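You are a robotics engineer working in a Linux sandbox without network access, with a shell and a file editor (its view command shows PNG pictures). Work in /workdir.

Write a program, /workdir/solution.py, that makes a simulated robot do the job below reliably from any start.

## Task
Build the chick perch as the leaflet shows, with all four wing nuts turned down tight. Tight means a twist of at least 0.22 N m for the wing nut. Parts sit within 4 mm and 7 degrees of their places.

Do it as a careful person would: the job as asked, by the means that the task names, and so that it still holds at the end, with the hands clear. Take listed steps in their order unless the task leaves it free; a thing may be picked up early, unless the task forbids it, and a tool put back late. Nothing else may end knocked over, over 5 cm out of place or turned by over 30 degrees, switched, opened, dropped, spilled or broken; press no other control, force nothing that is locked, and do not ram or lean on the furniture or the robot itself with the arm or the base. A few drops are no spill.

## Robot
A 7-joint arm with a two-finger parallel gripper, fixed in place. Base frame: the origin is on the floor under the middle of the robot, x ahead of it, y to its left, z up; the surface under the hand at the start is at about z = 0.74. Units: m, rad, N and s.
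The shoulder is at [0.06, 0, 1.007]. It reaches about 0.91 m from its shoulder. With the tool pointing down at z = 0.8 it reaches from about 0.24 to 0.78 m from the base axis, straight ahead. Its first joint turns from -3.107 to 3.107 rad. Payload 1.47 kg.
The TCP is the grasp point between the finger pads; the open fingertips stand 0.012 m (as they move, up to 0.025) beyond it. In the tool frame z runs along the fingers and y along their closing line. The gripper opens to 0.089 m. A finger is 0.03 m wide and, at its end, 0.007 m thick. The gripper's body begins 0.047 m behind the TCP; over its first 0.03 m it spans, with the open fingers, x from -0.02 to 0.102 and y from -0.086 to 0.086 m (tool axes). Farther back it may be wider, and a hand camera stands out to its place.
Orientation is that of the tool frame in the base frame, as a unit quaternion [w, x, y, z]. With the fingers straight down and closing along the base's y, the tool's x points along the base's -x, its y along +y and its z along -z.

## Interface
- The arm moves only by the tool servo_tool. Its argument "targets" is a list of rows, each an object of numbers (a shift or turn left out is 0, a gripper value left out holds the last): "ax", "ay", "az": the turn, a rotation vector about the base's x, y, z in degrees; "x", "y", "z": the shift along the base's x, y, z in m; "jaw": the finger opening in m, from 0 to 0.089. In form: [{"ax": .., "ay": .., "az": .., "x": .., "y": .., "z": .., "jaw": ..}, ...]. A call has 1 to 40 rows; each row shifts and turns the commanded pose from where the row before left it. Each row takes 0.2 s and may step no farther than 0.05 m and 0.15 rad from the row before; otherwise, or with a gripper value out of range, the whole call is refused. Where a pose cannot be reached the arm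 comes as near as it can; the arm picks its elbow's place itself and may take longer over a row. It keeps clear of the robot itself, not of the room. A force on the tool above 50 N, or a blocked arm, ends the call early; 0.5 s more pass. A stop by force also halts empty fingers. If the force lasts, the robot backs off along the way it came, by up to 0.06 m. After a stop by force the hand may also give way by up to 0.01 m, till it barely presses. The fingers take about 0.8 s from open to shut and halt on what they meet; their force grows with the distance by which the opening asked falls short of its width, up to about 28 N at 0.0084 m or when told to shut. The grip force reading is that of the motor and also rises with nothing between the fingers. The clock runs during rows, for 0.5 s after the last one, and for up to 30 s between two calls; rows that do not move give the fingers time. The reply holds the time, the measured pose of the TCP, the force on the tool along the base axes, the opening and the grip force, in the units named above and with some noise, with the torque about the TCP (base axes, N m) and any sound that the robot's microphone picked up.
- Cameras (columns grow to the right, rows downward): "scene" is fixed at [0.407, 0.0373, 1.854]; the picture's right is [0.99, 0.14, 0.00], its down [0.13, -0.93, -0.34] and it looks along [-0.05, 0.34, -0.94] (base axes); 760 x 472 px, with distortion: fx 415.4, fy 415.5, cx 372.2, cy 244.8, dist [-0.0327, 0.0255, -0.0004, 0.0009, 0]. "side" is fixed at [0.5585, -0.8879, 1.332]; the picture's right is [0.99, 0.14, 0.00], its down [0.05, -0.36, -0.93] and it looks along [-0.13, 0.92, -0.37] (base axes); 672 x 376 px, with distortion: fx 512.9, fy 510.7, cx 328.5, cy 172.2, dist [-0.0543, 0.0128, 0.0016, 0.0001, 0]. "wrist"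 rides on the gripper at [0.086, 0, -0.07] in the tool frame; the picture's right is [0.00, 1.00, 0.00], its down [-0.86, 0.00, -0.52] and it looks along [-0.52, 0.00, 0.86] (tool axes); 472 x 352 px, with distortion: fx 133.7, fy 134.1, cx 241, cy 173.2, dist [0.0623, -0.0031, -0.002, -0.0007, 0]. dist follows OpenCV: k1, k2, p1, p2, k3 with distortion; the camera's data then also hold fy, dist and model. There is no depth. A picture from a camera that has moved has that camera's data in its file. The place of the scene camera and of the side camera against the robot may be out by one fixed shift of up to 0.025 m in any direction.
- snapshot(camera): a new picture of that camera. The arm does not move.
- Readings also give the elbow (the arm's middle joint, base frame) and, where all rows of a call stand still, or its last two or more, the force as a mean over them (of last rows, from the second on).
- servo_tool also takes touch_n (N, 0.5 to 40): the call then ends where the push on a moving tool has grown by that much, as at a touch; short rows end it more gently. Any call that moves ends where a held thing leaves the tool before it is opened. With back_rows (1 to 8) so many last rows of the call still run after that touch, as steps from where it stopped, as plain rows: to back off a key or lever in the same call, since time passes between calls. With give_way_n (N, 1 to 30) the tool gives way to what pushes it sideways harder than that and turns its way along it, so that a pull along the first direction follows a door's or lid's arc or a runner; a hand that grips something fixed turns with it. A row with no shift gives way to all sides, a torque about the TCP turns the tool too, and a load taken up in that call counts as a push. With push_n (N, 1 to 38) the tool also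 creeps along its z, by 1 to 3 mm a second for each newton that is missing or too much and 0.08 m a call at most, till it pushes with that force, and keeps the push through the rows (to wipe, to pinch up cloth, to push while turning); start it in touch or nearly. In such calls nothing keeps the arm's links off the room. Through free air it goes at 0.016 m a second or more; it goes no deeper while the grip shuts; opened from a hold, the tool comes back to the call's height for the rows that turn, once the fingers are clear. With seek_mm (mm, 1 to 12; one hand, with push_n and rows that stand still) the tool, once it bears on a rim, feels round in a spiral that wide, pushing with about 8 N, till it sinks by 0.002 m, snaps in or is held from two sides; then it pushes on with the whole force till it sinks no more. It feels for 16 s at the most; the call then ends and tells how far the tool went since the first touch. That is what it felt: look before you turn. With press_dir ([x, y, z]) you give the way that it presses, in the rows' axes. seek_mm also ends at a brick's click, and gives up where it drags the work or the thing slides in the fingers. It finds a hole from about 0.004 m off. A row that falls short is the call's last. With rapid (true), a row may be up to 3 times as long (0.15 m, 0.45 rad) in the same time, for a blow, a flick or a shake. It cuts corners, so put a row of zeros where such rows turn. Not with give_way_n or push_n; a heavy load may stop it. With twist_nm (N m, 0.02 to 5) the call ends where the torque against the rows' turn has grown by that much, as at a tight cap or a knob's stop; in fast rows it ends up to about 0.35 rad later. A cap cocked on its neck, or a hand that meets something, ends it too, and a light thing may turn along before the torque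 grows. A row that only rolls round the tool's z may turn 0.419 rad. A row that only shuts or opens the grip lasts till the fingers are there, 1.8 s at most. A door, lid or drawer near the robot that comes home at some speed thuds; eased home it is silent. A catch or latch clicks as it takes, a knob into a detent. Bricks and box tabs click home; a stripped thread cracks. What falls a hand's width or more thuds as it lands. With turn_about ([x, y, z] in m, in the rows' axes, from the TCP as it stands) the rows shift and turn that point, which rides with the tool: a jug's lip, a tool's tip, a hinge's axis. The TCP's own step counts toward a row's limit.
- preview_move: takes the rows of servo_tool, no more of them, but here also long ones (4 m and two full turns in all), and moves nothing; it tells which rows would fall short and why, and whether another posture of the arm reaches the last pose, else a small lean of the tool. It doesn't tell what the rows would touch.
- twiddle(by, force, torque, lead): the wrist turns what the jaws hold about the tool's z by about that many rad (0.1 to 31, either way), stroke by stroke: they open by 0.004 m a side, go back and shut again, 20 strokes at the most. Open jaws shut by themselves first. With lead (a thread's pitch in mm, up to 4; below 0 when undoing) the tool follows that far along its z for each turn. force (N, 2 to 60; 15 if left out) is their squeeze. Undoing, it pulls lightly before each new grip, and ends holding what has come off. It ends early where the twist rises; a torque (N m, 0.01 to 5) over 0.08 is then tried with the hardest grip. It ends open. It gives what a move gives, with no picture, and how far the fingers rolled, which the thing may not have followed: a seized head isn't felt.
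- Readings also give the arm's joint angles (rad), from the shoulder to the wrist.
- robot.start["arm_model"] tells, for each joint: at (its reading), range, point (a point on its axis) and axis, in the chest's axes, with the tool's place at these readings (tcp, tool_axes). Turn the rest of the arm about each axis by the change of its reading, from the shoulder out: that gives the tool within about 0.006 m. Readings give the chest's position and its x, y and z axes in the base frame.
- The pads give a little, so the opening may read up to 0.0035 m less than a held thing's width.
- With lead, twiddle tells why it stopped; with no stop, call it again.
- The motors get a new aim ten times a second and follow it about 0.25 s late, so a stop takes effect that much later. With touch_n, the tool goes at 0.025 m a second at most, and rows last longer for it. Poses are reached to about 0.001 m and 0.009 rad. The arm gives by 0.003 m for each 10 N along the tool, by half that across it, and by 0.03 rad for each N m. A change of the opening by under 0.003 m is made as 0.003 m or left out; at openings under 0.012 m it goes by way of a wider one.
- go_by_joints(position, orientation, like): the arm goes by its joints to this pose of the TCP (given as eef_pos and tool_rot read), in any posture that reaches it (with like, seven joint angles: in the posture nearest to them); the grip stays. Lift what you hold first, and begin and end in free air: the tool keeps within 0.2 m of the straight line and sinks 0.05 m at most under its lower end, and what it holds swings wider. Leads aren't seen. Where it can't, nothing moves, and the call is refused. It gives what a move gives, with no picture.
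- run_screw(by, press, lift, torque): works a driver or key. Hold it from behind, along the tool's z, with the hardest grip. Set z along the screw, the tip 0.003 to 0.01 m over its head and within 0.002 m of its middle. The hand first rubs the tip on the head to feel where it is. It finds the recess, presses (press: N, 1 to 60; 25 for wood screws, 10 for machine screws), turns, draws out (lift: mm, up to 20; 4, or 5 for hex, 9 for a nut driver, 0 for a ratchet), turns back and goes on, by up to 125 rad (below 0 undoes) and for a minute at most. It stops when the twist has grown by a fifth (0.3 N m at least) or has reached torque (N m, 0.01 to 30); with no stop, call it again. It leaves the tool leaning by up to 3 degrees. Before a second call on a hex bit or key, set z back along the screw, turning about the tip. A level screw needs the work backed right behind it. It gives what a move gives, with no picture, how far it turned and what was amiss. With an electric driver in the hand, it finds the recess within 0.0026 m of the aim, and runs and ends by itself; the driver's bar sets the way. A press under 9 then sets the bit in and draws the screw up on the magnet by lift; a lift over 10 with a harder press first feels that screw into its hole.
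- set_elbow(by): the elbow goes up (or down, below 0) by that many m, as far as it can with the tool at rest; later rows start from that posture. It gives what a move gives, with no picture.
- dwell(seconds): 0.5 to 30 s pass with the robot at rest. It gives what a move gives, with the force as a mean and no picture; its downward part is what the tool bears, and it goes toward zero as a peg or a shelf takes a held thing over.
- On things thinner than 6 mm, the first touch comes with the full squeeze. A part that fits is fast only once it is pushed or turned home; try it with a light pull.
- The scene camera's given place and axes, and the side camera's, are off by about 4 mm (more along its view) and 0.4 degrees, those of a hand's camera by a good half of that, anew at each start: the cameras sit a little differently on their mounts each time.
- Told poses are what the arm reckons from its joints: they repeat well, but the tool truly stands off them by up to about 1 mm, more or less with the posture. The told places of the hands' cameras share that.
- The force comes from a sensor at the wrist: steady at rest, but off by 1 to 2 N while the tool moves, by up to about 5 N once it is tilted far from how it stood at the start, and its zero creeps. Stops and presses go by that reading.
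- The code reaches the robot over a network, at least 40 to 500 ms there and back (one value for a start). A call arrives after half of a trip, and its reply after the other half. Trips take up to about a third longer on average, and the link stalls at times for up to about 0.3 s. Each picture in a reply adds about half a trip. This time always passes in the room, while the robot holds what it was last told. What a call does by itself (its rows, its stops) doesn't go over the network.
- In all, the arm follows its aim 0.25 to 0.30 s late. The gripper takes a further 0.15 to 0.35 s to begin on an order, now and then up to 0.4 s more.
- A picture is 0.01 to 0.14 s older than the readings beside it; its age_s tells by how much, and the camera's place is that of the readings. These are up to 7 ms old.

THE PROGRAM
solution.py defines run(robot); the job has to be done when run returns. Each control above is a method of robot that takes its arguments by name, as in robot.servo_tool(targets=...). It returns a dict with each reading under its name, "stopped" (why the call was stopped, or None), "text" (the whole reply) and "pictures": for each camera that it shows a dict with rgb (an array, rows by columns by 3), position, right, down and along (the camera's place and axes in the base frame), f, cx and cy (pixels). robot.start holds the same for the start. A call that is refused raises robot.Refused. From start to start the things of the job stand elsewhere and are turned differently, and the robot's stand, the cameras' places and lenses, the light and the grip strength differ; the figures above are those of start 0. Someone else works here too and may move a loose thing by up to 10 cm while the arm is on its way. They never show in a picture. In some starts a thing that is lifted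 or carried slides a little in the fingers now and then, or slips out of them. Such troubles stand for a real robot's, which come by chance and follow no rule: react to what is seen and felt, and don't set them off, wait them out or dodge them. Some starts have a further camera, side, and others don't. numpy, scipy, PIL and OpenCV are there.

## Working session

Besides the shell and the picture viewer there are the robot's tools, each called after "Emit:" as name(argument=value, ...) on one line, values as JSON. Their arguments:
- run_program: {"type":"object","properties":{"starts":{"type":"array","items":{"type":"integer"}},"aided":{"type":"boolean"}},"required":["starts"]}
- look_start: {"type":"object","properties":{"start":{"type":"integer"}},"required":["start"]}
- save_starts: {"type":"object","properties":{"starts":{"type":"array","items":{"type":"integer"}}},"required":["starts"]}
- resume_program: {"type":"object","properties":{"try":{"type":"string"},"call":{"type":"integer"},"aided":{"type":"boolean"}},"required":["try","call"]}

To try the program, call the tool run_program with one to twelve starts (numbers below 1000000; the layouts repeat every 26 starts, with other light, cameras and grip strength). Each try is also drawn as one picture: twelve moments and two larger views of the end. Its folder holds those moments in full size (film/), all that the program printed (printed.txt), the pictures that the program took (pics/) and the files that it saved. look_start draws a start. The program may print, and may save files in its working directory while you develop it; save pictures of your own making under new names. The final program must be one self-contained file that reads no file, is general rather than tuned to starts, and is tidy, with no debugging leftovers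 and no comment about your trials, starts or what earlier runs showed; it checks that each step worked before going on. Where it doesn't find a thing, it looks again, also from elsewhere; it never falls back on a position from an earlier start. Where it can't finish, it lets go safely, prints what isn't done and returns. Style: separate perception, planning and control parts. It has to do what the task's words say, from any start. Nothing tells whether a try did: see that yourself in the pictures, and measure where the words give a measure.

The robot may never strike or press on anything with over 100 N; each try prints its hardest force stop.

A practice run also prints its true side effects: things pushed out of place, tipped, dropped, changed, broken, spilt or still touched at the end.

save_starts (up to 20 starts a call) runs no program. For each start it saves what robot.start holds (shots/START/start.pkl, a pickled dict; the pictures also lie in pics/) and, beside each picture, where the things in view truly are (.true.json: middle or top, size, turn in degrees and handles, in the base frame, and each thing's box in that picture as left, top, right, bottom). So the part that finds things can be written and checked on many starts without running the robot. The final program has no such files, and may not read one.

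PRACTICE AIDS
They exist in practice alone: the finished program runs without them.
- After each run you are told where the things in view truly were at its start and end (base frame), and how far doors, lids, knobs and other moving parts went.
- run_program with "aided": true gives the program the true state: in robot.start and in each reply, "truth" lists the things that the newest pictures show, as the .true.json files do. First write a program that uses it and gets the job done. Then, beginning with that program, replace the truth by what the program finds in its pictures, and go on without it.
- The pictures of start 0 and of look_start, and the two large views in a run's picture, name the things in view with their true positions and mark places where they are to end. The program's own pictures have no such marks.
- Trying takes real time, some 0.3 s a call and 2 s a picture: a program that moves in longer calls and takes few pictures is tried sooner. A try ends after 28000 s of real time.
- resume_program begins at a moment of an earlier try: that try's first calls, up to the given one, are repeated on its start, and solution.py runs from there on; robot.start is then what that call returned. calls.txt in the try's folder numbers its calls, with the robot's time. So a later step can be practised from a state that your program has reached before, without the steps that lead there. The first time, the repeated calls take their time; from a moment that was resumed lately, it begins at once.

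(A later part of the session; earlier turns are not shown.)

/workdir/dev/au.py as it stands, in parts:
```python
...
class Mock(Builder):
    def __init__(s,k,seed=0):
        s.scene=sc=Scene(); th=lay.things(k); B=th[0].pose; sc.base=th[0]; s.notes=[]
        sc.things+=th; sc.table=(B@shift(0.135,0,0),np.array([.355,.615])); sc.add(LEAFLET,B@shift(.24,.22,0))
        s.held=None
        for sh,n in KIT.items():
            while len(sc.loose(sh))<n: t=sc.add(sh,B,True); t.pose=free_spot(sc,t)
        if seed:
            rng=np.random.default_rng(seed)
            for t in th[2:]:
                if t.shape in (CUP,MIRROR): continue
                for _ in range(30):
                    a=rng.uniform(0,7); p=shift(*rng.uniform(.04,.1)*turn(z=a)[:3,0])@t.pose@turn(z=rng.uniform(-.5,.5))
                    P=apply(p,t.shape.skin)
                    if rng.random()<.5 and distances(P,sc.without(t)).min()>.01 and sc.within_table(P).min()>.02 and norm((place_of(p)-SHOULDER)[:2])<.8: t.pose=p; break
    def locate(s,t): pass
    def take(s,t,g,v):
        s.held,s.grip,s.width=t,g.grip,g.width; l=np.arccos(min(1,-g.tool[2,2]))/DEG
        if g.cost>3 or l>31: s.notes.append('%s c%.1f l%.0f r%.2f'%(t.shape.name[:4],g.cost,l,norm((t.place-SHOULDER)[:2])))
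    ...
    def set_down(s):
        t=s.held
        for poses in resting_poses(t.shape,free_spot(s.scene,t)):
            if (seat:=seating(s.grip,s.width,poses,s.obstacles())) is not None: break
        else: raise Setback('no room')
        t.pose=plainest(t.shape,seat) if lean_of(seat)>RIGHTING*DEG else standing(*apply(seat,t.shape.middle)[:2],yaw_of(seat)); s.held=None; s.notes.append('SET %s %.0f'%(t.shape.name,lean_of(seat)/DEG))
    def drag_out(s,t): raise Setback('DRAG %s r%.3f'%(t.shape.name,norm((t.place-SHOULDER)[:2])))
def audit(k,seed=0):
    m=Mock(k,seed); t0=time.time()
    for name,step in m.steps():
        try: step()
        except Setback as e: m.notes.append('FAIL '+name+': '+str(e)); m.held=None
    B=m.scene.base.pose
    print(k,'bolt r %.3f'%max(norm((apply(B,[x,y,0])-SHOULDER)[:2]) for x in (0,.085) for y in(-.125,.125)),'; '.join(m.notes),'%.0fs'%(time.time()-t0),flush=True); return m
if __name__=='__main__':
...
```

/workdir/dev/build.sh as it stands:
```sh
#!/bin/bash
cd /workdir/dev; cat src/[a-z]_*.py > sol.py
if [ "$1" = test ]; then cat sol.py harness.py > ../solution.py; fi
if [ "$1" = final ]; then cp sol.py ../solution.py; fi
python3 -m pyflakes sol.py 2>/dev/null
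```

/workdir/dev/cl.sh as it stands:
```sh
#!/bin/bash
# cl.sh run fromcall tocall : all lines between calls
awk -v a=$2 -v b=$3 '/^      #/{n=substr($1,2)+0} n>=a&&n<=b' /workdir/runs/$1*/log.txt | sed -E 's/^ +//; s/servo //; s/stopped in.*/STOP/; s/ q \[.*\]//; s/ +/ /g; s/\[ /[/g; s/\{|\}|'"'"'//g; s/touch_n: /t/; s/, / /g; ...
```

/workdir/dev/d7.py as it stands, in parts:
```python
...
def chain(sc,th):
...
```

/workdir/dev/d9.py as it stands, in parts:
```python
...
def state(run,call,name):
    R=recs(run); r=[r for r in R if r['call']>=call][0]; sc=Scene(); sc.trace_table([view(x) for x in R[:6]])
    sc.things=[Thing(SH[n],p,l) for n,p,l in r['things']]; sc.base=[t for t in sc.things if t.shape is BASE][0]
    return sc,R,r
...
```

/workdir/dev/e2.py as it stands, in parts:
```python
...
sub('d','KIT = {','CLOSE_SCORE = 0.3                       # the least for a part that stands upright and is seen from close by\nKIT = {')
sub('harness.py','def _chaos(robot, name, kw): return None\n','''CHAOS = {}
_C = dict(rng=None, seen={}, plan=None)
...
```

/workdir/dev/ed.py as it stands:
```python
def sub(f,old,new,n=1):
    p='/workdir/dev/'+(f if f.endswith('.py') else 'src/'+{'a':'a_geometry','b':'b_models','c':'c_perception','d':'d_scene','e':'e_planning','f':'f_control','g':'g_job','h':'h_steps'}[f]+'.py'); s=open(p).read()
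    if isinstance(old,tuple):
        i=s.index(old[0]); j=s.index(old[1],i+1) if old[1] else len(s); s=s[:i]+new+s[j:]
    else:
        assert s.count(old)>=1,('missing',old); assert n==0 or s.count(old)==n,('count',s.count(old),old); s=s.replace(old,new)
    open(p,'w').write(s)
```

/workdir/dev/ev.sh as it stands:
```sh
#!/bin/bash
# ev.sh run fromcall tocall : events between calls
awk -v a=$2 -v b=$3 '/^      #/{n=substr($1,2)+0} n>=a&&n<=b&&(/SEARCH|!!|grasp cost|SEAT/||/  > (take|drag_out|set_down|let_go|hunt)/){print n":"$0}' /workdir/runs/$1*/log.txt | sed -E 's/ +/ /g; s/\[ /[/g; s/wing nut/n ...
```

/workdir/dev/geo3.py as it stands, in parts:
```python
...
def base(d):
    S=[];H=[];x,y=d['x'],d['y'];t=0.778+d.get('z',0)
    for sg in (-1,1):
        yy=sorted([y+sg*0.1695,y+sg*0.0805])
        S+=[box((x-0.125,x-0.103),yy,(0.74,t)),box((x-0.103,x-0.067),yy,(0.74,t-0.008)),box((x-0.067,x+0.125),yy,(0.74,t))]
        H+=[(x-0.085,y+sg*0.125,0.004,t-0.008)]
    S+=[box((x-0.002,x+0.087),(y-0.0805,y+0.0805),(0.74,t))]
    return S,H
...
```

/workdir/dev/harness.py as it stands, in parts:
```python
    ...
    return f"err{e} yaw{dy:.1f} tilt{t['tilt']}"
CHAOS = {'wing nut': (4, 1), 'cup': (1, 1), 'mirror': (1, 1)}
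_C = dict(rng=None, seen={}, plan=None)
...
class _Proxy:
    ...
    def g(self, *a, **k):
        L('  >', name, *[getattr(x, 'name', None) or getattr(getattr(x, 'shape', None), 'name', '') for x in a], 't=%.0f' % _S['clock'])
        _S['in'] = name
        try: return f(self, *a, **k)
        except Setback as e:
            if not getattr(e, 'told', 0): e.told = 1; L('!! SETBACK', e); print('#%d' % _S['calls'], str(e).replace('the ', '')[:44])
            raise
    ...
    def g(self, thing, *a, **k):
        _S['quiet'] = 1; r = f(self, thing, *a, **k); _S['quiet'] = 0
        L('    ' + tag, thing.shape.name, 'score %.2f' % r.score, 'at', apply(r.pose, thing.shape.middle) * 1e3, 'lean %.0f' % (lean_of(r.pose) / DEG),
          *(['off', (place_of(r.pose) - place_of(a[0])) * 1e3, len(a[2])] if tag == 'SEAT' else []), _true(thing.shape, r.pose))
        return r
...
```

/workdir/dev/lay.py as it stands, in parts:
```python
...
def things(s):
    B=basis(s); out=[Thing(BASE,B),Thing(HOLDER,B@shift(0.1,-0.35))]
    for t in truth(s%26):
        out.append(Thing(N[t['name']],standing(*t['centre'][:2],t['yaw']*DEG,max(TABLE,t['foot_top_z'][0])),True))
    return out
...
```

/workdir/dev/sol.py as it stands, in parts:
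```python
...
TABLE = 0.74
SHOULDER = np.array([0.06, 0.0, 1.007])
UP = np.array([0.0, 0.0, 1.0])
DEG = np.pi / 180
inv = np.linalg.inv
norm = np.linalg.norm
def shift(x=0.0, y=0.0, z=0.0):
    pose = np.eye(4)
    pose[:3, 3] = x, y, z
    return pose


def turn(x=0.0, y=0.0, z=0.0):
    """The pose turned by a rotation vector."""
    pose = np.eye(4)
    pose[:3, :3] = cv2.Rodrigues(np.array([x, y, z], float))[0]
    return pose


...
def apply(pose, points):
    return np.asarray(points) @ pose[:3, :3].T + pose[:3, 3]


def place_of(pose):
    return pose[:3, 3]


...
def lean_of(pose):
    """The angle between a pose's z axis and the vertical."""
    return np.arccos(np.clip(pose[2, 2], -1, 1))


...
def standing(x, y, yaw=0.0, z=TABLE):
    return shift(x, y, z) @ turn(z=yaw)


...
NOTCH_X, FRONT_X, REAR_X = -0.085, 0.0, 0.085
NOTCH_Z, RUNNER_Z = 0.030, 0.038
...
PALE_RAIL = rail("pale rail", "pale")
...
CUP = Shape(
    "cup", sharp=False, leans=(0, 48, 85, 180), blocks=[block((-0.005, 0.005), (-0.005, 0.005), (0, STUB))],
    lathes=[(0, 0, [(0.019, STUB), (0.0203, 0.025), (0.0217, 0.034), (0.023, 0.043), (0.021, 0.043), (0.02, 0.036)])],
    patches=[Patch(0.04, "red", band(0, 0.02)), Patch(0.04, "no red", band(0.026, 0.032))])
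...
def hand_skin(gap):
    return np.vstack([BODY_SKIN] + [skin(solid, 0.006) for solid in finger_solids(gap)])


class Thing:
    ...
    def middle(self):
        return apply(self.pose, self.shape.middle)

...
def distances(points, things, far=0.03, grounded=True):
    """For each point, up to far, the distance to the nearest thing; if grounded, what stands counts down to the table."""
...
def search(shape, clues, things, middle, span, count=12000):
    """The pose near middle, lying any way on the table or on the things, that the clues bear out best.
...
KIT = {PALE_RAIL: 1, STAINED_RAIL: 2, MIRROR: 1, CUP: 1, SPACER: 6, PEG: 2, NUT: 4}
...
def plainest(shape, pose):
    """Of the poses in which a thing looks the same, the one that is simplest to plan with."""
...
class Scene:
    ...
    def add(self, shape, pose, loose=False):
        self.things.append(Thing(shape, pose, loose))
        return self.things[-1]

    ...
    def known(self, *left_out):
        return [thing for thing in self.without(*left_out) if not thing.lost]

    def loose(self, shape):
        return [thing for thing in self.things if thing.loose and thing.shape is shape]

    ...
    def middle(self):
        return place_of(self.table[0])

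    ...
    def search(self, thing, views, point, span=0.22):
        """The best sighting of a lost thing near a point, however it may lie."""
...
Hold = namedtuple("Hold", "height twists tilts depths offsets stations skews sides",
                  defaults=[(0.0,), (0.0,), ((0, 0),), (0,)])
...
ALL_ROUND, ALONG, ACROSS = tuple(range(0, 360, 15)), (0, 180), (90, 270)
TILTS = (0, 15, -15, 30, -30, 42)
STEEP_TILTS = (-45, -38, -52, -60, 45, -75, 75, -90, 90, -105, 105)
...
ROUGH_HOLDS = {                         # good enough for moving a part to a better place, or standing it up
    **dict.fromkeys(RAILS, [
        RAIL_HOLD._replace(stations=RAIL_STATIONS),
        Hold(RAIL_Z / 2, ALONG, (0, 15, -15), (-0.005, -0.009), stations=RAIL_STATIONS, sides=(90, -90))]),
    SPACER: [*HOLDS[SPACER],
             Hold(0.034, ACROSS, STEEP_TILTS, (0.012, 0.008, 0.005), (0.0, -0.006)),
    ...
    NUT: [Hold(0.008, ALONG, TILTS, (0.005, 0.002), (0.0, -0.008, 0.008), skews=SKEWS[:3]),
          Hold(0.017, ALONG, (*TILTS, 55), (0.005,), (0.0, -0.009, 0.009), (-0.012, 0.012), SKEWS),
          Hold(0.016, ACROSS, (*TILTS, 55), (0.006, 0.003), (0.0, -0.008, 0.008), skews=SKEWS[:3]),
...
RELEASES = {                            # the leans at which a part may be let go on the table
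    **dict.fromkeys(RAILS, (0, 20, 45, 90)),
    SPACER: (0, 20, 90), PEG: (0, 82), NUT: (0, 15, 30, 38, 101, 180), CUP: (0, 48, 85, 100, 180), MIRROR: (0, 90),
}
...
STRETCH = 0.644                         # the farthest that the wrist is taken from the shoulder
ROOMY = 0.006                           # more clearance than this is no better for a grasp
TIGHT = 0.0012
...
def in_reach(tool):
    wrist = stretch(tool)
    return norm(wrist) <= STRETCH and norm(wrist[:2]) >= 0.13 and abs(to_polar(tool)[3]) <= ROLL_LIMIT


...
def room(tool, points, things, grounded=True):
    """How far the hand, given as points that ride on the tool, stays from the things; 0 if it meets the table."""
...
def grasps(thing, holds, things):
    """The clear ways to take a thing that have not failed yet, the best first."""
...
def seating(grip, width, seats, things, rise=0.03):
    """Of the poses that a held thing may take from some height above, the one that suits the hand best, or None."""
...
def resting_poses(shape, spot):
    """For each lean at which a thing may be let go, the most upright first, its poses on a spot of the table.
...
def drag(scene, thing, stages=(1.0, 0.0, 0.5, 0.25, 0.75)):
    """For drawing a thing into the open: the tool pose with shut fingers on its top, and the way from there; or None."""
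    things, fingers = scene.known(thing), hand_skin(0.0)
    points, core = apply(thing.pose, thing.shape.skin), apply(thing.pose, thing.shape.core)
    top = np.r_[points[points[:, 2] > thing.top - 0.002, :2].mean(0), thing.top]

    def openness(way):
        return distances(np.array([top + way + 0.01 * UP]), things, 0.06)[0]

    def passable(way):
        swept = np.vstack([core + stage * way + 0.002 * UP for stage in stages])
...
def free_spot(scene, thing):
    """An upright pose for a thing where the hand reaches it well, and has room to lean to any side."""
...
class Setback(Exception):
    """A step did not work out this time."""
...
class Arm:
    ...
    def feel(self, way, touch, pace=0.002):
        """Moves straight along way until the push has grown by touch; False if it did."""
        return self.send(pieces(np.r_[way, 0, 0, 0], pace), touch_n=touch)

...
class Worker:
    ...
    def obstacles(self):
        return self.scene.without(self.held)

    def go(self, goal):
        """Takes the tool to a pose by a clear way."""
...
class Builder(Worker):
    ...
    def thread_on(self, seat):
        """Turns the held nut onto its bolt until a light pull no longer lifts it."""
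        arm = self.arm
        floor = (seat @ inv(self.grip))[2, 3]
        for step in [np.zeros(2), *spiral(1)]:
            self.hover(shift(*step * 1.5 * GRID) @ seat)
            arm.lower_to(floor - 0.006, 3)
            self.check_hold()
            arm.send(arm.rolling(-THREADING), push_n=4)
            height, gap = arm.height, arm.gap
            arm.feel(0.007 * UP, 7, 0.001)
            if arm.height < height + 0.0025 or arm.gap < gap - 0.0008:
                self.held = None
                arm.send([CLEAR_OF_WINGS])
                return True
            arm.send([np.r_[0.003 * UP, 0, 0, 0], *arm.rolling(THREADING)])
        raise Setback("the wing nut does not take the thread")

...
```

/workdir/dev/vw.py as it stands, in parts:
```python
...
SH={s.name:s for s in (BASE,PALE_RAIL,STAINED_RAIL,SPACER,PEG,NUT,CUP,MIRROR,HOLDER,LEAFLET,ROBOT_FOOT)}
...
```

```bash
cd /workdir/dev; python3 - <<'E'
from ed import sub
sub('e','TILTS = (0, 15, -15, 30, -30, 42)','TILTS = (0, 15, -15, 30, -30, 42, 52)')
sub('e','(*TILTS, 55)','TILTS',2)
sub('au.py','''t=sc.add(sh,B,True); t.pose=free_spot(sc,t)''','''t=sc.add(sh,B@shift(0,0,-1),True); t.pose=free_spot(sc,t); t.dummy=1''')
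sub('au.py',"raise Setback('DRAG %s r%.3f'%(t.shape.name,norm((t.place-SHOULDER)[:2])))","raise Setback('DRAG %s r%.3f %s %s'%(t.shape.name,norm((t.place-SHOULDER)[:2]),apply(inv(s.scene.base.pose),t.place).round(3),hasattr(t,'dummy')))")
sub('au.py',"s.notes.append('SET %s %.0f'%(t.shape.name,lean_of(seat)/DEG))","s.notes.append('SET %s %.0f (%s)'%(t.shape.name,lean_of(seat)/DEG,s.was))")
sub('au.py',"        s.held,s.grip,s.width=t,g.grip,g.width;","        s.was='r%.2f d%.3f%s'%(norm((t.place-SHOULDER)[:2]),distances(t.middle[None],s.scene.known(t),.2)[0],'*'*hasattr(t,'dummy'))\n        s.held,s.grip,s.width=t,g.grip,g.width;")
sub('au.py','>.633','>.646')
E
./build.sh; export OMP_NUM_THREADS=1 OPENBLAS_NUM_THREADS=1; (python3 au.py 0 $(seq 0 12) > a1.out 2>&1 &  python3 au.py 0 $(seq 13 25) > a2.out 2>&1; wait); cat a1.out a2.out
```

```text
0 bolt r 0.599 SET wing nut 0 (r0.61 d0.031) 11s
1 bolt r 0.562 SET wing nut 0 (r0.63 d0.038) 12s
2 bolt r 0.618 SET wing nut 0 (r0.54 d0.056); FAIL turn the rear left wing nut down tight: DRAG wing nut r0.420 [-0.082  0.012  0.   ] True 13s
3 bolt r 0.641 SET wing nut 0 (r0.73 d0.062); SET wing nut 0 (r0.67 d0.026) 10s
4 bolt r 0.585 SET wing nut 0 (r0.69 d0.042) 10s
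5 bolt r 0.562  9s
6 bolt r 0.539  12s
7 bolt r 0.588 SET wing nut 0 (r0.47 d0.041) 10s
8 bolt r 0.582  9s
9 bolt r 0.630 SET wing nut 0 (r0.62 d0.037); FAIL turn the rear left wing nut down tight: DRAG wing nut r0.420 [-0.082 -0.006  0.   ] True 13s
10 bolt r 0.582 SET wing nut 0 (r0.64 d0.027); wing c3.1 l30 r0.75; SET wing nut 0 (r0.75 d0.027); FAIL turn the rear left wing nut down tight: DRAG wing nut r0.400 [-0.076  0.011  0.   ] True 13s
11 bolt r 0.686 FAR-present spacer 0.646; SET wing nut 0 (r0.68 d0.024); SET wing nut 0 (r0.70 d0.016) 10s
12 bolt r 0.645 spac c2.2 l42 r0.78; SET wing nut 0 (r0.60 d0.018); SET wing nut 0 (r0.80 d0.149); FAIL turn the rear left wing nut down tight: DRAG wing nut r0.440 [-0.092  0.001  0.   ] True 13s
13 bolt r 0.568  9s
14 bolt r 0.618  8s
15 bolt r 0.599 SET wing nut 0 (r0.54 d0.024) 9s
16 bolt r 0.539  9s
17 bolt r 0.668 SET wing nut 0 (r0.73 d0.130); SET wing nut 0 (r0.50 d0.050) 10s
18 bolt r 0.618  9s
19 bolt r 0.520  9s
20 bolt r 0.539 SET wing nut 0 (r0.57 d0.024) 9s
21 bolt r 0.599 SET wing nut 0 (r0.64 d0.039); FAIL turn the rear left wing nut down tight: DRAG wing nut r0.400 [-0.086  0.008  0.   ] True 12s
22 bolt r 0.641 SET wing nut 0 (r0.69 d0.039) 10s
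23 bolt r 0.686 FAR-present spacer 0.646; FAR-present spacer 0.646; SET stained rail 0 (r0.79 d0.200); SET wing nut 0 (r0.76 d0.061); SET wing nut 0 (r0.76 d0.034) 11s
24 bolt r 0.539 SET wing nut 0 (r0.67 d0.053); SET wing nut 0 (r0.74 d0.109) 11s
25 bolt r 0.599 SET wing nut 0 (r0.56 d0.018) 9s
```

```bash
cd /workdir/dev; python3 - <<'E'
from ed import sub
sub('au.py','''        for sh,n in KIT.items():''','''        fake=sc.add(PALE_RAIL,B@standing(NOTCH_X,0,90*DEG,NOTCH_Z))
        for sh,n in KIT.items():''')
sub('au.py','''        if seed:''','''        sc.things.remove(fake)
        if seed:''')
sub('au.py','''print(k,'bolt r %.3f'%max(norm((apply(B,[x,y,0])-SHOULDER)[:2]) for x in (0,.085) for y in(-.125,.125)),'; '.join(m.notes),'%.0fs'%(time.time()-t0),flush=True)''','''print(seed,k,'sets',sum('SET' in n for n in m.notes),'; '.join(n for n in m.notes if 'FAIL' in n),flush=True)''')
E
export OMP_NUM_THREADS=1 OPENBLAS_NUM_THREADS=1; (python3 au.py 1 > a1.out 2>&1 &  python3 au.py 2 > a2.out 2>&1; wait); cat a1.out a2.out | grep FAIL; cat a1.out a2.out | awk '{s+=$4}END{print s/NR}'
```

```text
173.692
```

```bash
cd /workdir/dev; tail -n 5 a1.out a2.out
```

```text
==> a1.out <==
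         ~~~~^^
  File "/workdir/dev/sol.py", line 2160, in plug
    seat = standing(*rail.place[:2], yaw_of(self.scene.base.pose), rail.place[2] + RAIL_Z - STUB)
                     ^^^^^^^^^^
AttributeError: 'NoneType' object has no attribute 'place'

==> a2.out <==
         ~~~~^^
  File "/workdir/dev/sol.py", line 2160, in plug
    seat = standing(*rail.place[:2], yaw_of(self.scene.base.pose), rail.place[2] + RAIL_Z - STUB)
                     ^^^^^^^^^^
AttributeError: 'NoneType' object has no attribute 'place'
```

```bash
cd /workdir/dev; python3 - <<'E'
from ed import sub
sub('au.py',"m.held=None\n    B=","m.held=None; break\n    B=")
E
export OMP_NUM_THREADS=1 OPENBLAS_NUM_THREADS=1; (python3 au.py 1 > a1.out 2>&1 &  python3 au.py 2 > a2.out 2>&1; wait); cat a1.out a2.out | grep FAIL; cat a1.out a2.out | awk '{s+=$4}END{print s/NR, NR}'
```

```text
1 2 sets 0 FAIL put the rear stained rail on its bolts: DRAG stained rail r0.799 [-0.003  0.505  0.   ] False
1 4 sets 0 FAIL put the second rear left spacer on its bolt: DRAG spacer r0.373 [-0.097  0.004  0.   ] False
1 7 sets 0 FAIL lay the pale rail in the notches: DRAG pale rail r0.627 [0.023 0.259 0.   ] False
1 23 sets 2 FAIL turn the rear left wing nut down tight: DRAG wing nut r0.699 [0.143 0.017 0.   ] False
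1 25 sets 0 FAIL put the rear stained rail on its bolts: DRAG stained rail r0.741 [0.017 0.463 0.   ] False
2 2 sets 0 FAIL put the rear stained rail on its bolts: DRAG stained rail r0.792 [0.039 0.463 0.   ] False
2 7 sets 0 FAIL put the rear stained rail on its bolts: DRAG stained rail r0.760 [0.024 0.427 0.   ] False
2 17 sets 0 FAIL put the second rear left spacer on its bolt: DRAG spacer r0.452 [-0.106  0.021  0.   ] False
2 19 sets 0 FAIL turn the rear left wing nut down tight: DRAG wing nut r0.334 [-0.074 -0.005  0.   ] False
2 22 sets 0 FAIL put the second rear left spacer on its bolt: DRAG spacer r0.447 [-0.067 -0.003  0.   ] False
2 25 sets 0 FAIL put the second rear left spacer on its bolt: DRAG spacer r0.374 [-0.101 -0.049  0.   ] False
0.769231 52
```

```bash
cd /workdir/dev; python3 - <<'E'
from ed import sub
sub('e','''    def openness(way):
        return distances(np.array([top + way + 0.01 * UP]), things, 0.06)[0]
''','''    def openness(way):
        beyond = max(0.0, norm((top + way - SHOULDER)[:2]) - EASY_REACH)
        return distances(np.array([top + way + 0.01 * UP]), things, 0.06)[0] - beyond
''')
sub('e','"""For drawing a thing into the open: the tool pose with shut fingers on its top, and the way from there; or None."""',
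'"""For drawing a thing into the open or into reach: the tool pose with shut fingers on its top and its way, or None."""')
sub('e','ROOMY = 0.006 ','EASY_REACH = 0.68                       # the fingers can point straight down so far from the shoulder\nROOMY = 0.006 ')
sub('au.py','''    def drag_out(s,t): raise''','''    def drag_out(s,t):
        p=drag(s.scene,t)
        if p: t.pose=shift(*p[1])@t.pose; s.notes.append('DRAGGED '+t.shape.name); return
        raise''')
sub('au.py',"if 'FAIL' in n)","if 'FAIL' in n or 'DRAG' in n)")
sub('au.py',"        sc.things.remove(fake)\n","")
sub('au.py',"    def locate(","        sc.things.remove(fake)\n    def locate(")
sub('au.py',"<.8: t.pose","<.84: t.pose")
E
./build.sh; export OMP_NUM_THREADS=1 OPENBLAS_NUM_THREADS=1; (python3 au.py 1 > a1.out 2>&1 &  python3 au.py 2 > a2.out 2>&1; wait); cat a1.out a2.out | grep DRAG; cat a1.out a2.out | awk '{s+=$4}END{print s/NR, NR}'
```

```text
1 3 sets 2 DRAGGED stained rail
1 7 sets 0 DRAGGED pale rail
1 9 sets 1 DRAGGED stained rail
1 11 sets 1 DRAGGED stained rail; DRAGGED stained rail
1 17 sets 1 DRAGGED stained rail
1 18 sets 0 DRAGGED stained rail
1 22 sets 1 DRAGGED stained rail; DRAGGED stained rail
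1 25 sets 3 DRAGGED stained rail
2 7 sets 2 DRAGGED stained rail
2 23 sets 2 DRAGGED stained rail; DRAGGED stained rail
0.942308 52
```

```bash
cd /workdir/dev; ./ev.sh 028_start169 288 420; ./cl.sh 028_start169 288 305 | cut -c1-130; echo; ./ev.sh 028_start169 760 960
```

```text
288:!! SETBACK the peg does not go in
289: > set_down t=477
293: > let_go t=491
298: grasp cost 0.0 open 34 lean 0
299: grasp cost 0.0 open 34 lean 0
299: > take peg t=508
302:!! SETBACK the peg is no longer where it was
307: > hunt peg t=523
316: SEARCH peg 0.65 at [373. -494. 747.9] lean 81 err[-1. -1. -0.1] yaw0.0 tilt82
318: grasp cost 1.7 open 34 lean 6
318: > take peg t=544
326: > set_down t=558
326:!! SETBACK there is no room to set the peg down
327: > set_down t=561
327:!! SETBACK there is no room to set the peg down
328: > let_go t=566
333: > hunt peg t=578
342: SEARCH peg 0.63 at [371. -494.9 748.4] lean 81 err[-1. -0.9 0.4] yaw0.0 tilt82
344: grasp cost 1.7 open 34 lean 6
344: > take peg t=599
352: > set_down t=613
356: > let_go t=624
360: grasp cost 3.2 open 34 lean 30
360: > take peg t=634
368: > set_down t=650
372: > let_go t=662
376: grasp cost 0.0 open 35 lean 0
376: > take peg t=673
394: > let_go t=710
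399: SEAT peg 0.85 at [428.6 173.7 778.3] lean 0 off [-0.9 0.4 -0.1] 1 err[-1.4 -1.3 -1.7] yaw0.0 tilt0
399: grasp cost 0.0 open 51 lean 0
399: grasp cost 0.0 open 51 lean 0
399: grasp cost 0.0 open 51 lean 0
399: grasp cost 0.0 open 51 lean 0
399: grasp cost 1.5 open 51 lean 30
399: grasp cost 0.0 open 51 lean 0
402: grasp cost 0.0 open 51 lean 0
402: > take spacer t=731
416: > let_go t=762
418: SEAT spacer 0.70 at [600.2 -75.8 799.4] lean 0 off [0.5 0.1 -0.5] 1 err[-0.8 -0.8 -0.6] yaw0.0 tilt0
418: grasp cost 0.0 open 51 lean 0
418: grasp cost 0.0 open 51 lean 0
418: grasp cost 0.0 open 51 lean 0
418: grasp cost 1.5 open 51 lean 30
418: grasp cost 0.0 open 51 lean 0
#288 23 [0 0 -17.6 0 ] t2.5 -> [435.6 174.1 851.8] F [0.1 0.1 1.9] T [-0.01 -0.02 -0.01] g 0.0184 STOP
!! SETBACK the peg does not go in
> recover t=474
#289 10 [0 0 40 0] t6 -> [435.7 173.5 892. ] F [0.2 0.3 0.6] T [-0.04 0.0 0.0] g 0.0184 
> set_down t=477
#290 35 [-59. -666.5 -69.4 -87.3] -> [376.8 -493. 822.4] F [0.32 -0.39 0.33] T [0.01 -0.01 0.0] g 0.0184 
view 86 #291
fit peg 1 score 0.49 moved [0 0 -0.7] [0.8 0 0 ] err[1.3 -4.3 0.2] yaw0.0 tilt14
#292 2 [-0.2 -0.1 0 0 ] -> [376.7 -493. 822.3] F [0.0 -0.1 0.5] T [0.0 -0.02 0.0] g 0.0184 
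#293 19 [0 0 -27.3 0 ] t2 -> [376.8 -493.1 802.4] F [0.1 -0.2 1.1] T [-0.03 0.01 0.0] g 0.0184 STOP
> let_go t=491
#294 1 [0 0 0 0] [0.0294] -> [376.8 -493.1 802.4] F [0.11 -0.07 0.86] T [-0.03 0.01 0.0] g 0.0292 
#295 7 [-1.1 -0.7 33.7 0 ] t5 -> [374.7 -494. 836.1] F [-0.1 -0.2 0.5] T [-0.01 -0.03 -0.01] g 0.0292 
#296 22 [-111.1 173.4 254.5 -0.6] -> [263.6 -320 1091. ] F [-0.26 0.31 0.63] T [-0.01 -0.01 -0.01] g 0.0292 
#297 2 [0 0 0 0] [0.089] -> [264. -320.6 1090.8] F [0.14 0.13 0.46] T [-0.03 0.02 0.0] g 0.0888 
#298 go_by 0 [0 0 0 0] position: [0.2747 -0.3374 1.09] orientation: [np.float64(5.3676e-17) np.float64(0.8765) np.float64(-0.4812)
> set_peg t=503
> fetch peg t=503
grasp cost 0.0 open 34 lean 0
> locate peg t=503
#299 22 [59.4 -89.5 -255.4 0.1] -> [333.7 -427.1 834.2] F [0.21 -0.43 0.5] T [0.05 0.01 0.01] g 0.0888 
view 87 #300
fit peg 1 score 0.45 moved [-0.4 0.1 0 ] [0 0 0] err[5. -15. 19.5] yaw0.0 tilt82
spot peg [0.44]
grasp cost 0.0 open 34 lean 0
> take peg t=508
#301 1 [0 0 0 0] [0.034] -> [333.8 -427.1 834.5] F [0.04 -0.11 0.72] T [0.04 -0.01 0.0] g 0.0336 
#302 9 [44.8 -80.9 -7.1 0 ] -> [379.2 -507.6 827.6] F [-0.17 0.01 0.42] T [-0.01 -0.05 0.0] g 0.0336 
view 88 #303
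fit peg 2 score 0.22 moved [-0.1 -0.1 0 ] [0 0 0] err[4.8 -14.9 19.5] yaw0.0 tilt82
fit peg 1 score 0.10 moved [-0.1 -0.2 0 ] [0 0 0] err[4.6 -15. 19.5] yaw0.0 tilt82
!! SETBACK the peg is no longer where it was
> recover t=513
#304 10 [0 0 40 0] t6 -> [379. -508.1 867.7] F [-0.2 -0.1 0.5] T [0.01 -0.03 -0.01] g 0.0336 
#305 20 [-117. 186.1 222.4 -0.6] -> [261.6 -321. 1089.6] F [-0.24 0.41 0.36] T [0.01 -0.01 -0.01] g 0.0336 

767: SEAT nut 0.59 at [597.5 -77. 896.9] lean 0 off [-1.2 -0.1 0. ] 1 err[-0.5 0. -0.1] yaw-2.1 tilt0
770: grasp cost 3.4 open 25 lean 42
770: > take nut t=1633
778: > set_down t=1646
782: > let_go t=1660
786: grasp cost 0.0 open 32 lean 0
786: > take nut t=1669
809: SEAT nut 0.63 at [597.4 171.6 901.8] lean 0 off [-1.1 -0.4 -1.1] 1 notruth
823: SEAT nut 0.53 at [597.6 172. 896.9] lean 0 off [-0.9 -0.1 -0.2] 1 notruth
823: grasp cost 0.0 open 61 lean 0
826: grasp cost 0.0 open 61 lean 0
826: > take cup t=1780
833:!! CHAOS cup 9 32
836:!! SETBACK the cup slipped out of the fingers
840: > hunt cup t=1808
849: SEARCH cup 0.63 at [349.5 -163.1 761.7] lean 178 err[-0.5 -1.1 0.7] yaw0.0 tilt180
851: grasp cost 2.0 open 61 lean 1
851: > take cup t=1832
859: > set_down t=1848
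862: > let_go t=1856
866: grasp cost 1.9 open 61 lean 0
866: > take cup t=1864
874: > set_down t=1879
877: > let_go t=1887
881: > hunt cup t=1895
891: SEARCH cup 0.56 at [407. -332. 761.6] lean 180 err[-1. -1. 0.6] yaw0.0 tilt180
893: grasp cost 1.9 open 61 lean 0
893: > take cup t=1915
901: > set_down t=1930
904: > let_go t=1938
908: > hunt cup t=1946
918: SEARCH cup 0.57 at [406.6 -332.2 761.6] lean 179 err[-0.4 -1.2 0.6] yaw0.0 tilt180
920: grasp cost 2.0 open 61 lean 1
920: > take cup t=1966
928: > set_down t=1981
932: > let_go t=1990
936: grasp cost 1.9 open 61 lean 0
936: > take cup t=1998
944: > set_down t=2013
950: > let_go t=2023
952:!! SETBACK the cup cannot be taken squarely
957: grasp cost 1.9 open 61 lean 0
957: > take cup t=2043
```

```bash
cd /workdir/dev; cat d7.py; python3 - <<'E'
from d9 import *
sc,R,r=state('028_start169',893,'')
th=sc.loose(CUP)[0]; K=sc.known(th); print(th.pose.round(3))
sp=free_spot(sc,th); print(place_of(sp))
G=list(grasps(th,ROUGH_HOLDS[CUP],K)); print(len(G),sorted({round(np.arccos(-g.tool[2,2])/DEG) for g in G}))
for lean,poses in zip(RELEASES[CUP],resting_poses(CUP,sp)):
    out=[]
    for g in G:
        for seat in poses:
            tool=seat@inv(g.grip)
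            if tool[2,2]<-.55: out.append((round(np.arccos(-tool[2,2])/DEG),in_reach(tool),round(apply(tool,hand_skin(.056))[:,2].min()-TABLE,4),round(room(tool,hand_skin(.056),K),3)))
    print(lean,len(poses),sorted(out,key=lambda o:-o[2])[:5])
E
```

```text
# regrasp chains on found poses
from vw import *
import time
def chain(sc,th):
    out=[]
    for n in range(4):
        if is_upright(th.shape,th.pose) and (n or th.place[2]<TABLE+.003): return out+['UP']
        spot=free_spot(sc,th); g=rough_grasp(th,spot,sc.without(th))
        if g is None: return out+['NONE']
        seat=next(s for s in (seating(g.grip,g.width,P,sc.without(th)) for P in resting_poses(th.shape,spot)) if s is not None)
        l=lean_of(seat)/DEG; out.append('c%.1f w%.0f t%.0f>l%.0f'%(g.cost,g.width*1e3,np.arccos(min(1,-g.tool[2,2]))/DEG,l))
        th.pose=standing(*place_of(seat)[:2]) if l<RIGHTING else plainest(th.shape,seat)
    return out+['LOOP']
if __name__=='__main__':
  for key,name,p,e,things,table in pickle.load(open('found.pkl','rb')):
    if len(sys.argv)>1 and name not in sys.argv[1].split(',') and key not in sys.argv[1].split(','): continue
    sc=Scene(); sc.table=table; sc.things=[Thing(SH[n],q,l) for n,q,l in things]; th=sc.add(SH[name],p,True)
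    if is_upright(th.shape,p): continue
    t0=time.time(); l=lean_of(p)/DEG; z=th.middle[2]*1e3-740
    print(key,name[:6],'l%.0f z%.0f'%(l,z),*chain(sc,th),'%.0fs'%(time.time()-t0),flush=True)
[[-0.009  1.     0.008  0.407]
 [ 1.     0.009  0.    -0.332]
 [ 0.     0.008 -1.     0.783]
 [ 0.     0.     0.     1.   ]]
[ 0.40792129 -0.33068229  0.74      ]
282 [0, 15, 20]
0 24 []
48 26 []
85 26 []
100 26 []
180 48 [(0, np.True_, np.float64(0.0087), np.float64(0.03)), (0, np.True_, np.float64(0.0087), np.float64(0.03)), (0, np.True_, np.float64(0.0087), np.float64(0.03)), (0, np.True_, np.float64(0.0087), np.float64(0.03)), (0, np.True_, np.float64(0.0087), np.float64(0.03))]
```

```bash
cd /workdir/dev; python3 - <<'E'
from ed import sub
sub('e','''          Hold(0.03, ALL_ROUND, (180, 160, -160), (0.01, 0.006))],''','''          Hold(0.022, ALL_ROUND, (135, -135, 128, -128, 180, 160, -160), (0.008, 0.004), (0.0, -0.006, 0.006))],''')
sub('e','0.02 * norm(place_of(spot) - thing.place)','0.02 * norm((place_of(spot) - thing.middle)[:2])')
sub('g','''            if (seat := seating(self.grip, self.width, poses, self.obstacles())) is not None:
                break''','''            seat = seating(self.grip, self.width, [shift(z=0.002) @ pose for pose in poses], self.scene.known(thing))
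            if seat is not None:
                break''')
sub('g','''        self.go(shift(z=0.02) @ seat @ inv(self.grip))
''','''        seat = shift(z=-0.002) @ seat
        self.go(shift(z=0.02) @ seat @ inv(self.grip))
''')
E
./build.sh; cat > d12.py <<'E'
# every resting pose of every part, in the open: does it get upright?
from d9 import *
from d7 import chain
from collections import Counter
sc,R,r=state('028_start169',893,''); sc.things=[t for t in sc.things if not t.loose]; B=sc.base.pose
rng=np.random.default_rng(int(sys.argv[1]))
for name in sys.argv[2].split(','):
    sh=SH[name]
    for lean in sh.leans[1:]:
        res=[]
        for k in range(8):
            while True:
                p=standing(*apply(B,[rng.uniform(-.18,.2),rng.uniform(-.58,.58),0])[:2],rng.uniform(0,7))@turn(x=lean)
                p=shift(z=TABLE-apply(p,sh.skin)[:,2].min())@p
                if distances(apply(p,sh.skin),sc.things,.06).min()>.04 and .25<norm((place_of(p)-SHOULDER)[:2])<.78: break
            th=sc.add(sh,plainest(sh,p),True); c=chain(sc,th); sc.things.remove(th)
            res.append(''.join(x.split('>')[-1] for x in c)+('@%.2f'%norm((place_of(p)-SHOULDER)[:2]) if c[-1]!='UP' else ''))
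        print(name,round(lean/DEG),dict(Counter(res)),flush=True)
E
export OMP_NUM_THREADS=1 OPENBLAS_NUM_THREADS=1; (python3 d12.py 1 'cup,peg,mirror' > a1.out 2>&1 &  python3 d12.py 2 'wing nut,spacer,stained rail' > a2.out 2>&1; wait); cat a1.out a2.out
```

```text
cup 48 {'l0UP': 8}
cup 85 {'l0UP': 5, 'l85l0UP': 1, 'l48l0UP': 1, 'NONE@0.75': 1}
cup 180 {'l85l0UP': 7, 'l100l0UP': 1}
peg 82 {'l82l0UP': 3, 'l0UP': 5}
mirror 90 {'l0UP': 6, 'l90l0UP': 2}
wing nut 101 {'l30UP': 7, 'l101l30UP': 1}
wing nut 115 {'l101l30UP': 7, 'NONE@0.73': 1}
wing nut 180 {'l180l180l180l180LOOP@0.70': 1, 'l180l180l180l180LOOP@0.61': 1, 'l180l180l180l180LOOP@0.78': 1, 'l180l180l180l180LOOP@0.67': 1, 'l180l180l180l180LOOP@0.38': 1, 'l180l180l180l180LOOP@0.74': 1, 'l180l180l180l180LOOP@0.57': 1, 'l180l180l180l180LOOP@0.59': 1}
spacer 90 {'l0UP': 6, 'l90l0UP': 2}
stained rail 90 {'l45UP': 7, 'NONE@0.76': 1}
```

```bash
cd /workdir/dev; python3 - <<'E'
from ed import sub
sub('e','NUT: (0, 15, 30, 38, 101, 180)','NUT: (0, 15, 30, 38, 101, 155)')
E
./build.sh; python3 d12.py 2 'wing nut' | tail -1; ./cl.sh 028_start166 372 392 | cut -c1-125; echo; ./cl.sh 028_start165 492 509 | cut -c1-125
```

```text
wing nut 180 {'l155l101l30UP': 4, 'l155l155l155l155LOOP@0.61': 1, 'l155l155l155l155LOOP@0.38': 1, 'NONE@0.74': 1, 'l155l155l155l155LOOP@0.57': 1}
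#373 7 [0 0 -13.2 0 ] t3 -> [451.3 276.4 875.3] F [-0.3 0.0 0.0] T [-0.01 -0.1 0.02] g 0.0156 STOP
#374 11 [0 0 0 -230] push_n: 4 -> [452.1 276. 874.5] F [1.0 -1.4 3.3] T [-0.09 -0.01 0.05] g 0.0156 
#375 7 [0 0 7. 0] t7 -> [451.2 276.3 877.5] F [2.7 -0.2 -3.8] T [-0.01 -0.15 0.04] g 0.0148 
#376 12 [0 0 3. 230] -> [451.4 276.4 882.4] F [0.4 -2.0 -0.1] T [-0.02 -0.06 0.02] g 0.004 
#377 2 [-1.8 0.1 0 0 ] -> [451. 276.4 883.3] F [3.5 -1.3 -0.8] T [-0.03 -0.16 0.01] g 0.004 
#378 2 [-0.7 0 -0.9 0 ] -> [451. 276.4 883.3] F [4.3 -2.3 -0.2] T [-0.06 -0.18 0.01] g 0.004 
#379 2 [-0.9 0 -0.9 0 ] -> [450.9 276.3 883.2] F [5.6 -1.5 -0.1] T [-0.06 -0.25 0.01] g 0.004 
#380 2 [-0.8 0 -0.8 0 ] -> [450.5 276.1 882.7] F [6.4 -1.1 1.0] T [-0.04 -0.24 0.02] g 0.004 
#381 7 [0 0 -12.3 0 ] t3 -> [450.6 276.3 882.8] F [0.3 -0.4 -0.3] T [-0.02 -0.14 0.01] g 0.004 STOP
#382 3 [0 0 0 0] -> [450.6 276.2 882.7] F [0.1 0.05 -0.26] T [0.02 -0.08 0.01] g 0.004 
!! SETBACK the wing nut has shifted in the fingers
> recover t=897
#383 10 [0 0 40 0] t6 -> [450.3 275.8 922.8] F [0.1 0.2 -0.3] T [0.0 0.01 0.01] g 0.004 
> set_down t=900
#384 30 [80.9 -180.6 -134.9 -173.8] -> [531.2 95.7 787.7] F [-0.31 0.1 -0.44] T [0.03 -0.05 0.02] g 0.004 
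view 99 #385
fit wing nut 1 score 0.00 moved [0 0 0] [0 0 0] err[-1.3 -0.7 8.6] yaw-0.4 tilt0
#386 19 [0 0 -28. 0] t2 -> [531.7 95.6 775.8] F [-0.6 0.1 0.0] T [0.01 -0.06 0.02] g 0.004 STOP
> let_go t=911
#387 1 [0 0 0 0] [0.015] -> [531.8 95.6 775.8] F [-0.37 0.03 -0.25] T [0.03 -0.05 0.01] g 0.0148 
#388 7 [0 -0.1 30.4 0 ] t5 -> [531.2 95.4 806. ] F [-0.3 0.4 -0.4] T [-0.03 -0.06 0.01] g 0.0148 
#389 24 [-98.8 -20.3 284.4 0 ] -> [432.3 75.6 1089.6] F [-0.24 0.13 -0.18] T [0.0 0.0 0.02] g 0.0148 
#390 2 [0 0 0.4 0 ] [0.089] -> [432.4 75.6 1089.6] F [-0.2 0.2 -0.2] T [0.0 -0.04 0.02] g 0.0887 
#391 go_by 0 [0 0 0 0] position: [0.4520 0.0795 1.09] orientation: [np.float64(6.0925e-17) np.float64(0.9949) np.float64(0.09
> screw_nut t=925
> fetch wing nut t=925
grasp cost 0.0 open 32 lean 0
> locate wing nut t=925
#392 24 [7.4 1.1 -280.7 -0.1] -> [459.2 80.8 809. ] F [0.25 0.31 -0.24] T [-0.04 -0.01 0.0] g 0.0887 
view 100 #393
fit wing nut 1 score 0.79 moved [0.1 0.7 0 ] [0 0 0] err[-0.1 0 0.2] yaw-0.8 tilt0
spot wing nut [0.57]
grasp cost 0.0 open 32 lean 0
> take wing nut t=930

#493 7 [-48.8 -2.4 -28.4 0.1] -> [599.3 323.1 926.6] F [0.04 0.17 0.48] T [0.0 -0.04 0.0] g 0.0159 
view 137 #494
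fit wing nut 1 score 0.76 moved [0 0.1 0.6] [0 0 0] err[-0.5 0.4 1.7] yaw0.1 tilt1
fit base 2 score 0.92 moved [-0.8 -0.3 0.1] [0 0 -0.5] 
> thread_on t=1105
#495 2 [-0.8 -0.4 0 -0.5] -> [598.3 323.1 926.5] F [0.0 0.2 0.5] T [-0.01 -0.01 0.0] g 0.0159 
#496 7 [0 0 -13.6 0 ] t3 -> [598.6 323.6 920.1] F [0.1 0.5 1.5] T [0.01 -0.02 0.0] g 0.0159 STOP
#497 11 [0 0 0 -230] push_n: 4 -> [598.4 323.8 919.5] F [0.6 2.4 3.6] T [0.07 -0.01 0.02] g 0.0157 
#498 7 [0 0 7. 0] t7 -> [598.3 323.6 922.1] F [3.1 3.6 -2.3] T [0.06 -0.07 -0.01] g 0.0149 
#499 12 [0 0 3. 230] -> [598.7 323.4 927.6] F [-2.3 0.9 0.9] T [0.02 0.04 0.0] g 0.0041 
#500 2 [-1.6 -0.1 0 0 ] -> [598. 323.3 927.9] F [1.3 1.3 0.7] T [0.01 -0.04 0.0] g 0.0041 
#501 2 [-0.4 0 -0.3 0 ] -> [597.9 323.4 927.7] F [2.9 1.3 0.6] T [0.02 -0.08 0.0] g 0.0041 
#502 2 [-0.5 -0.1 -0.1 0 ] -> [597.5 323.3 928. ] F [5.3 3.0 0.0] T [0.06 -0.14 0.0] g 0.0041 
#503 2 [-0.1 0 -0.4 0 ] -> [597.6 323.3 928. ] F [3.9 2.6 1.1] T [0.06 -0.1 0.0] g 0.0041 
#504 8 [0 0 -14.2 0 ] t3 -> [597.6 323.4 927.7] F [3.4 1.4 0.5] T [0.03 -0.07 0.0] g 0.0041 STOP
#505 3 [0 0 0 0] -> [597.6 323.4 927.7] F [3.26 1.51 0.52] T [0.01 -0.08 0.0] g 0.0041 
!! SETBACK the wing nut has shifted in the fingers
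> recover t=1122
#506 10 [0 0 40 0] t6 -> [596.4 322.7 967.5] F [0.1 0.2 0.3] T [0.0 0.0 -0.02] g 0.0041 
> set_down t=1125
!! SETBACK there is no room to set the wing nut down
#507 40 [0 0 -159.4 0 ] t3 -> [595.7 323. 928.8] F [-0.4 -0.1 1.6] T [0.0 -0.02 0.0] g 0.0041 STOP
> let_go t=1128
#508 1 [0 0 0 0] [0.0151] -> [595.6 323. 928.7] F [-0.01 0.13 0.91] T [0.01 0.01 0.01] g 0.0149 
#509 7 [0 -0.1 31.6 0 ] t5 -> [596.5 322.7 960.9] F [0.0 0.2 0.5] T [-0.01 -0.01 -0.01] g 0.0149 
```

```bash
cd /workdir/dev; python3 - <<'E'
import glob,re
def P(l):
    z=float(re.search(r'-> \[(.*?)\]',l).group(1).split()[2]); F=eval(re.search(r'F (\[.*?\])',l).group(1)); g=float(re.search(r' g (\S+)',l).group(1)); return z,F[2],g,'stopped' in l
for d in sorted(glob.glob('/workdir/runs/02[4-8]_*')):
    L=[l for l in open(d+'/log.txt') if l.startswith('      #')]; o=[]
    for i,l in enumerate(L):
        if 'push_n' in l:
            a,b,c=P(L[i-1]),P(l),P(L[i+1]); o.append('s%.1f u%.1f F%.1f g%.1f%s'%(b[0]-a[0],c[0]-b[0],c[1],(c[2]-b[2])*1e3,'S' if c[3] else ''))
    if o: print(d[-12:],' | '.join(o))
E
```

```text
024_start132 s-0.7 u0.0 F-2.9 g0.0 | s-0.5 u0.0 F-1.1 g0.0 | s-0.3 u0.0 F-1.8 g0.0 | s-0.8 u0.0 F0.6 g0.0 | s-0.9 u0.0 F-1.7 g0.0 | s-0.7 u0.0 F1.2 g0.0 | s-0.5 u0.0 F0.4 g0.0
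024_start134 s-0.1 u0.0 F-1.5 g0.0 | s-0.2 u0.1 F-1.4 g0.0 | s-0.5 u0.2 F-1.3 g0.0 | s0.1 u0.1 F1.2 g0.0 | s-1.0 u0.0 F0.5 g0.0
024_start138 s-0.7 u0.0 F-2.1 g0.0 | s-0.8 u0.1 F-1.3 g0.0 | s-0.6 u0.0 F-1.5 g0.0 | s-0.9 u0.1 F-1.0 g0.0 | s-0.5 u0.0 F0.4 g0.0
024_start150 s-0.8 u0.1 F-3.7 g-0.4 | s-0.7 u0.0 F-2.5 g0.0 | s-0.9 u0.1 F-1.5 g0.0 | s-0.5 u0.0 F-1.7 g0.0
026_start133 s-0.6 u3.9 F-5.6 g-1.4 | s-0.7 u0.4 F-6.4 g-0.3 | s-0.8 u1.3 F-6.6 g-0.3 | s-0.2 u2.2 F-6.4 g-0.7
026_start143 s-0.5 u7.2 F2.9 g-11.8S | s0.1 u0.1 F-1.4 g0.0S | s-0.4 u6.1 F2.7 g-11.0S | s-0.5 u4.2 F-2.1 g-1.8
026_start156 s-0.9 u3.1 F-4.5 g-1.3 | s-0.8 u2.1 F-4.4 g-1.0 | s-0.8 u3.2 F-4.6 g-1.0 | s-0.9 u1.9 F-0.6 g-1.3S
026_start157 s-0.2 u0.0 F-0.8 g0.0S | s-0.8 u3.9 F-3.7 g-1.7 | s-0.7 u1.8 F-3.4 g-0.8 | s-0.5 u1.3 F-3.7 g-0.6
027_start160 s-1.2 u4.3 F-3.8 g-1.7 | s-1.0 u3.2 F-4.2 g-1.4 | s-0.7 u2.8 F-4.2 g-1.0
027_start161 s-0.4 u3.2 F5.5 g-10.6S | s-1.0 u1.9 F-3.4 g-0.7 | s0.1 u0.3 F0.1 g0.0S
027_start162 s-0.8 u0.4 F0.5 g0.0S | s-0.7 u0.8 F2.0 g-0.3S | s-0.9 u1.3 F-1.2 g-0.6S
028_start164 s-0.8 u4.3 F-3.6 g-1.5 | s-0.3 u2.7 F-4.2 g-1.3 | s-0.5 u0.6 F-3.7 g-0.5 | s-0.7 u2.1 F-3.8 g-0.7
028_start165 s-0.7 u4.3 F-1.2 g-1.9 | s0.0 u0.3 F-0.9 g0.0S | s-0.9 u5.9 F3.3 g-11.0S | s-0.6 u2.6 F-2.3 g-0.8 | s-0.8 u0.0 F-3.8 g0.0
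028_start166 s-0.8 u3.0 F-3.8 g-0.8 | s-0.8 u3.4 F-3.8 g-1.1 | s-0.6 u3.7 F-4.1 g-1.5 | s-0.5 u2.4 F-4.2 g-1.2 | s-0.8 u0.3 F-4.0 g-0.4
028_start167 s-0.4 u0.5 F-3.5 g-0.3 | s-0.8 u1.4 F-5.2 g-0.4 | s-0.6 u-0.1 F0.1 g0.0S
028_start169 s-0.7 u5.3 F4.3 g-11.2S | s-0.4 u2.3 F-1.9 g-0.8 | s-0.4 u0.0 F-0.9 g0.0S | s-0.3 u1.4 F-3.2 g-1.2
```

```bash
cd /workdir/dev; python3 - <<'E'
from ed import sub
sub('h','''            arm.feel(0.007 * UP, 7, 0.001)
            if arm.height < height + 0.0025 or arm.gap < gap - 0.0008:''','''            arm.feel(0.006 * UP, 7, 0.001)
            if arm.height < height + 0.0025 or arm.gap < gap - 0.0004:      # held down, or the hub's taper slides''')
sub('harness.py',"CHAOS = {'wing nut': (4, 1), 'cup': (1, 1), 'mirror': (1, 1)}","CHAOS = {}")
E
./build.sh test; cp -r src src_bak5
```

```text
(no output)
```

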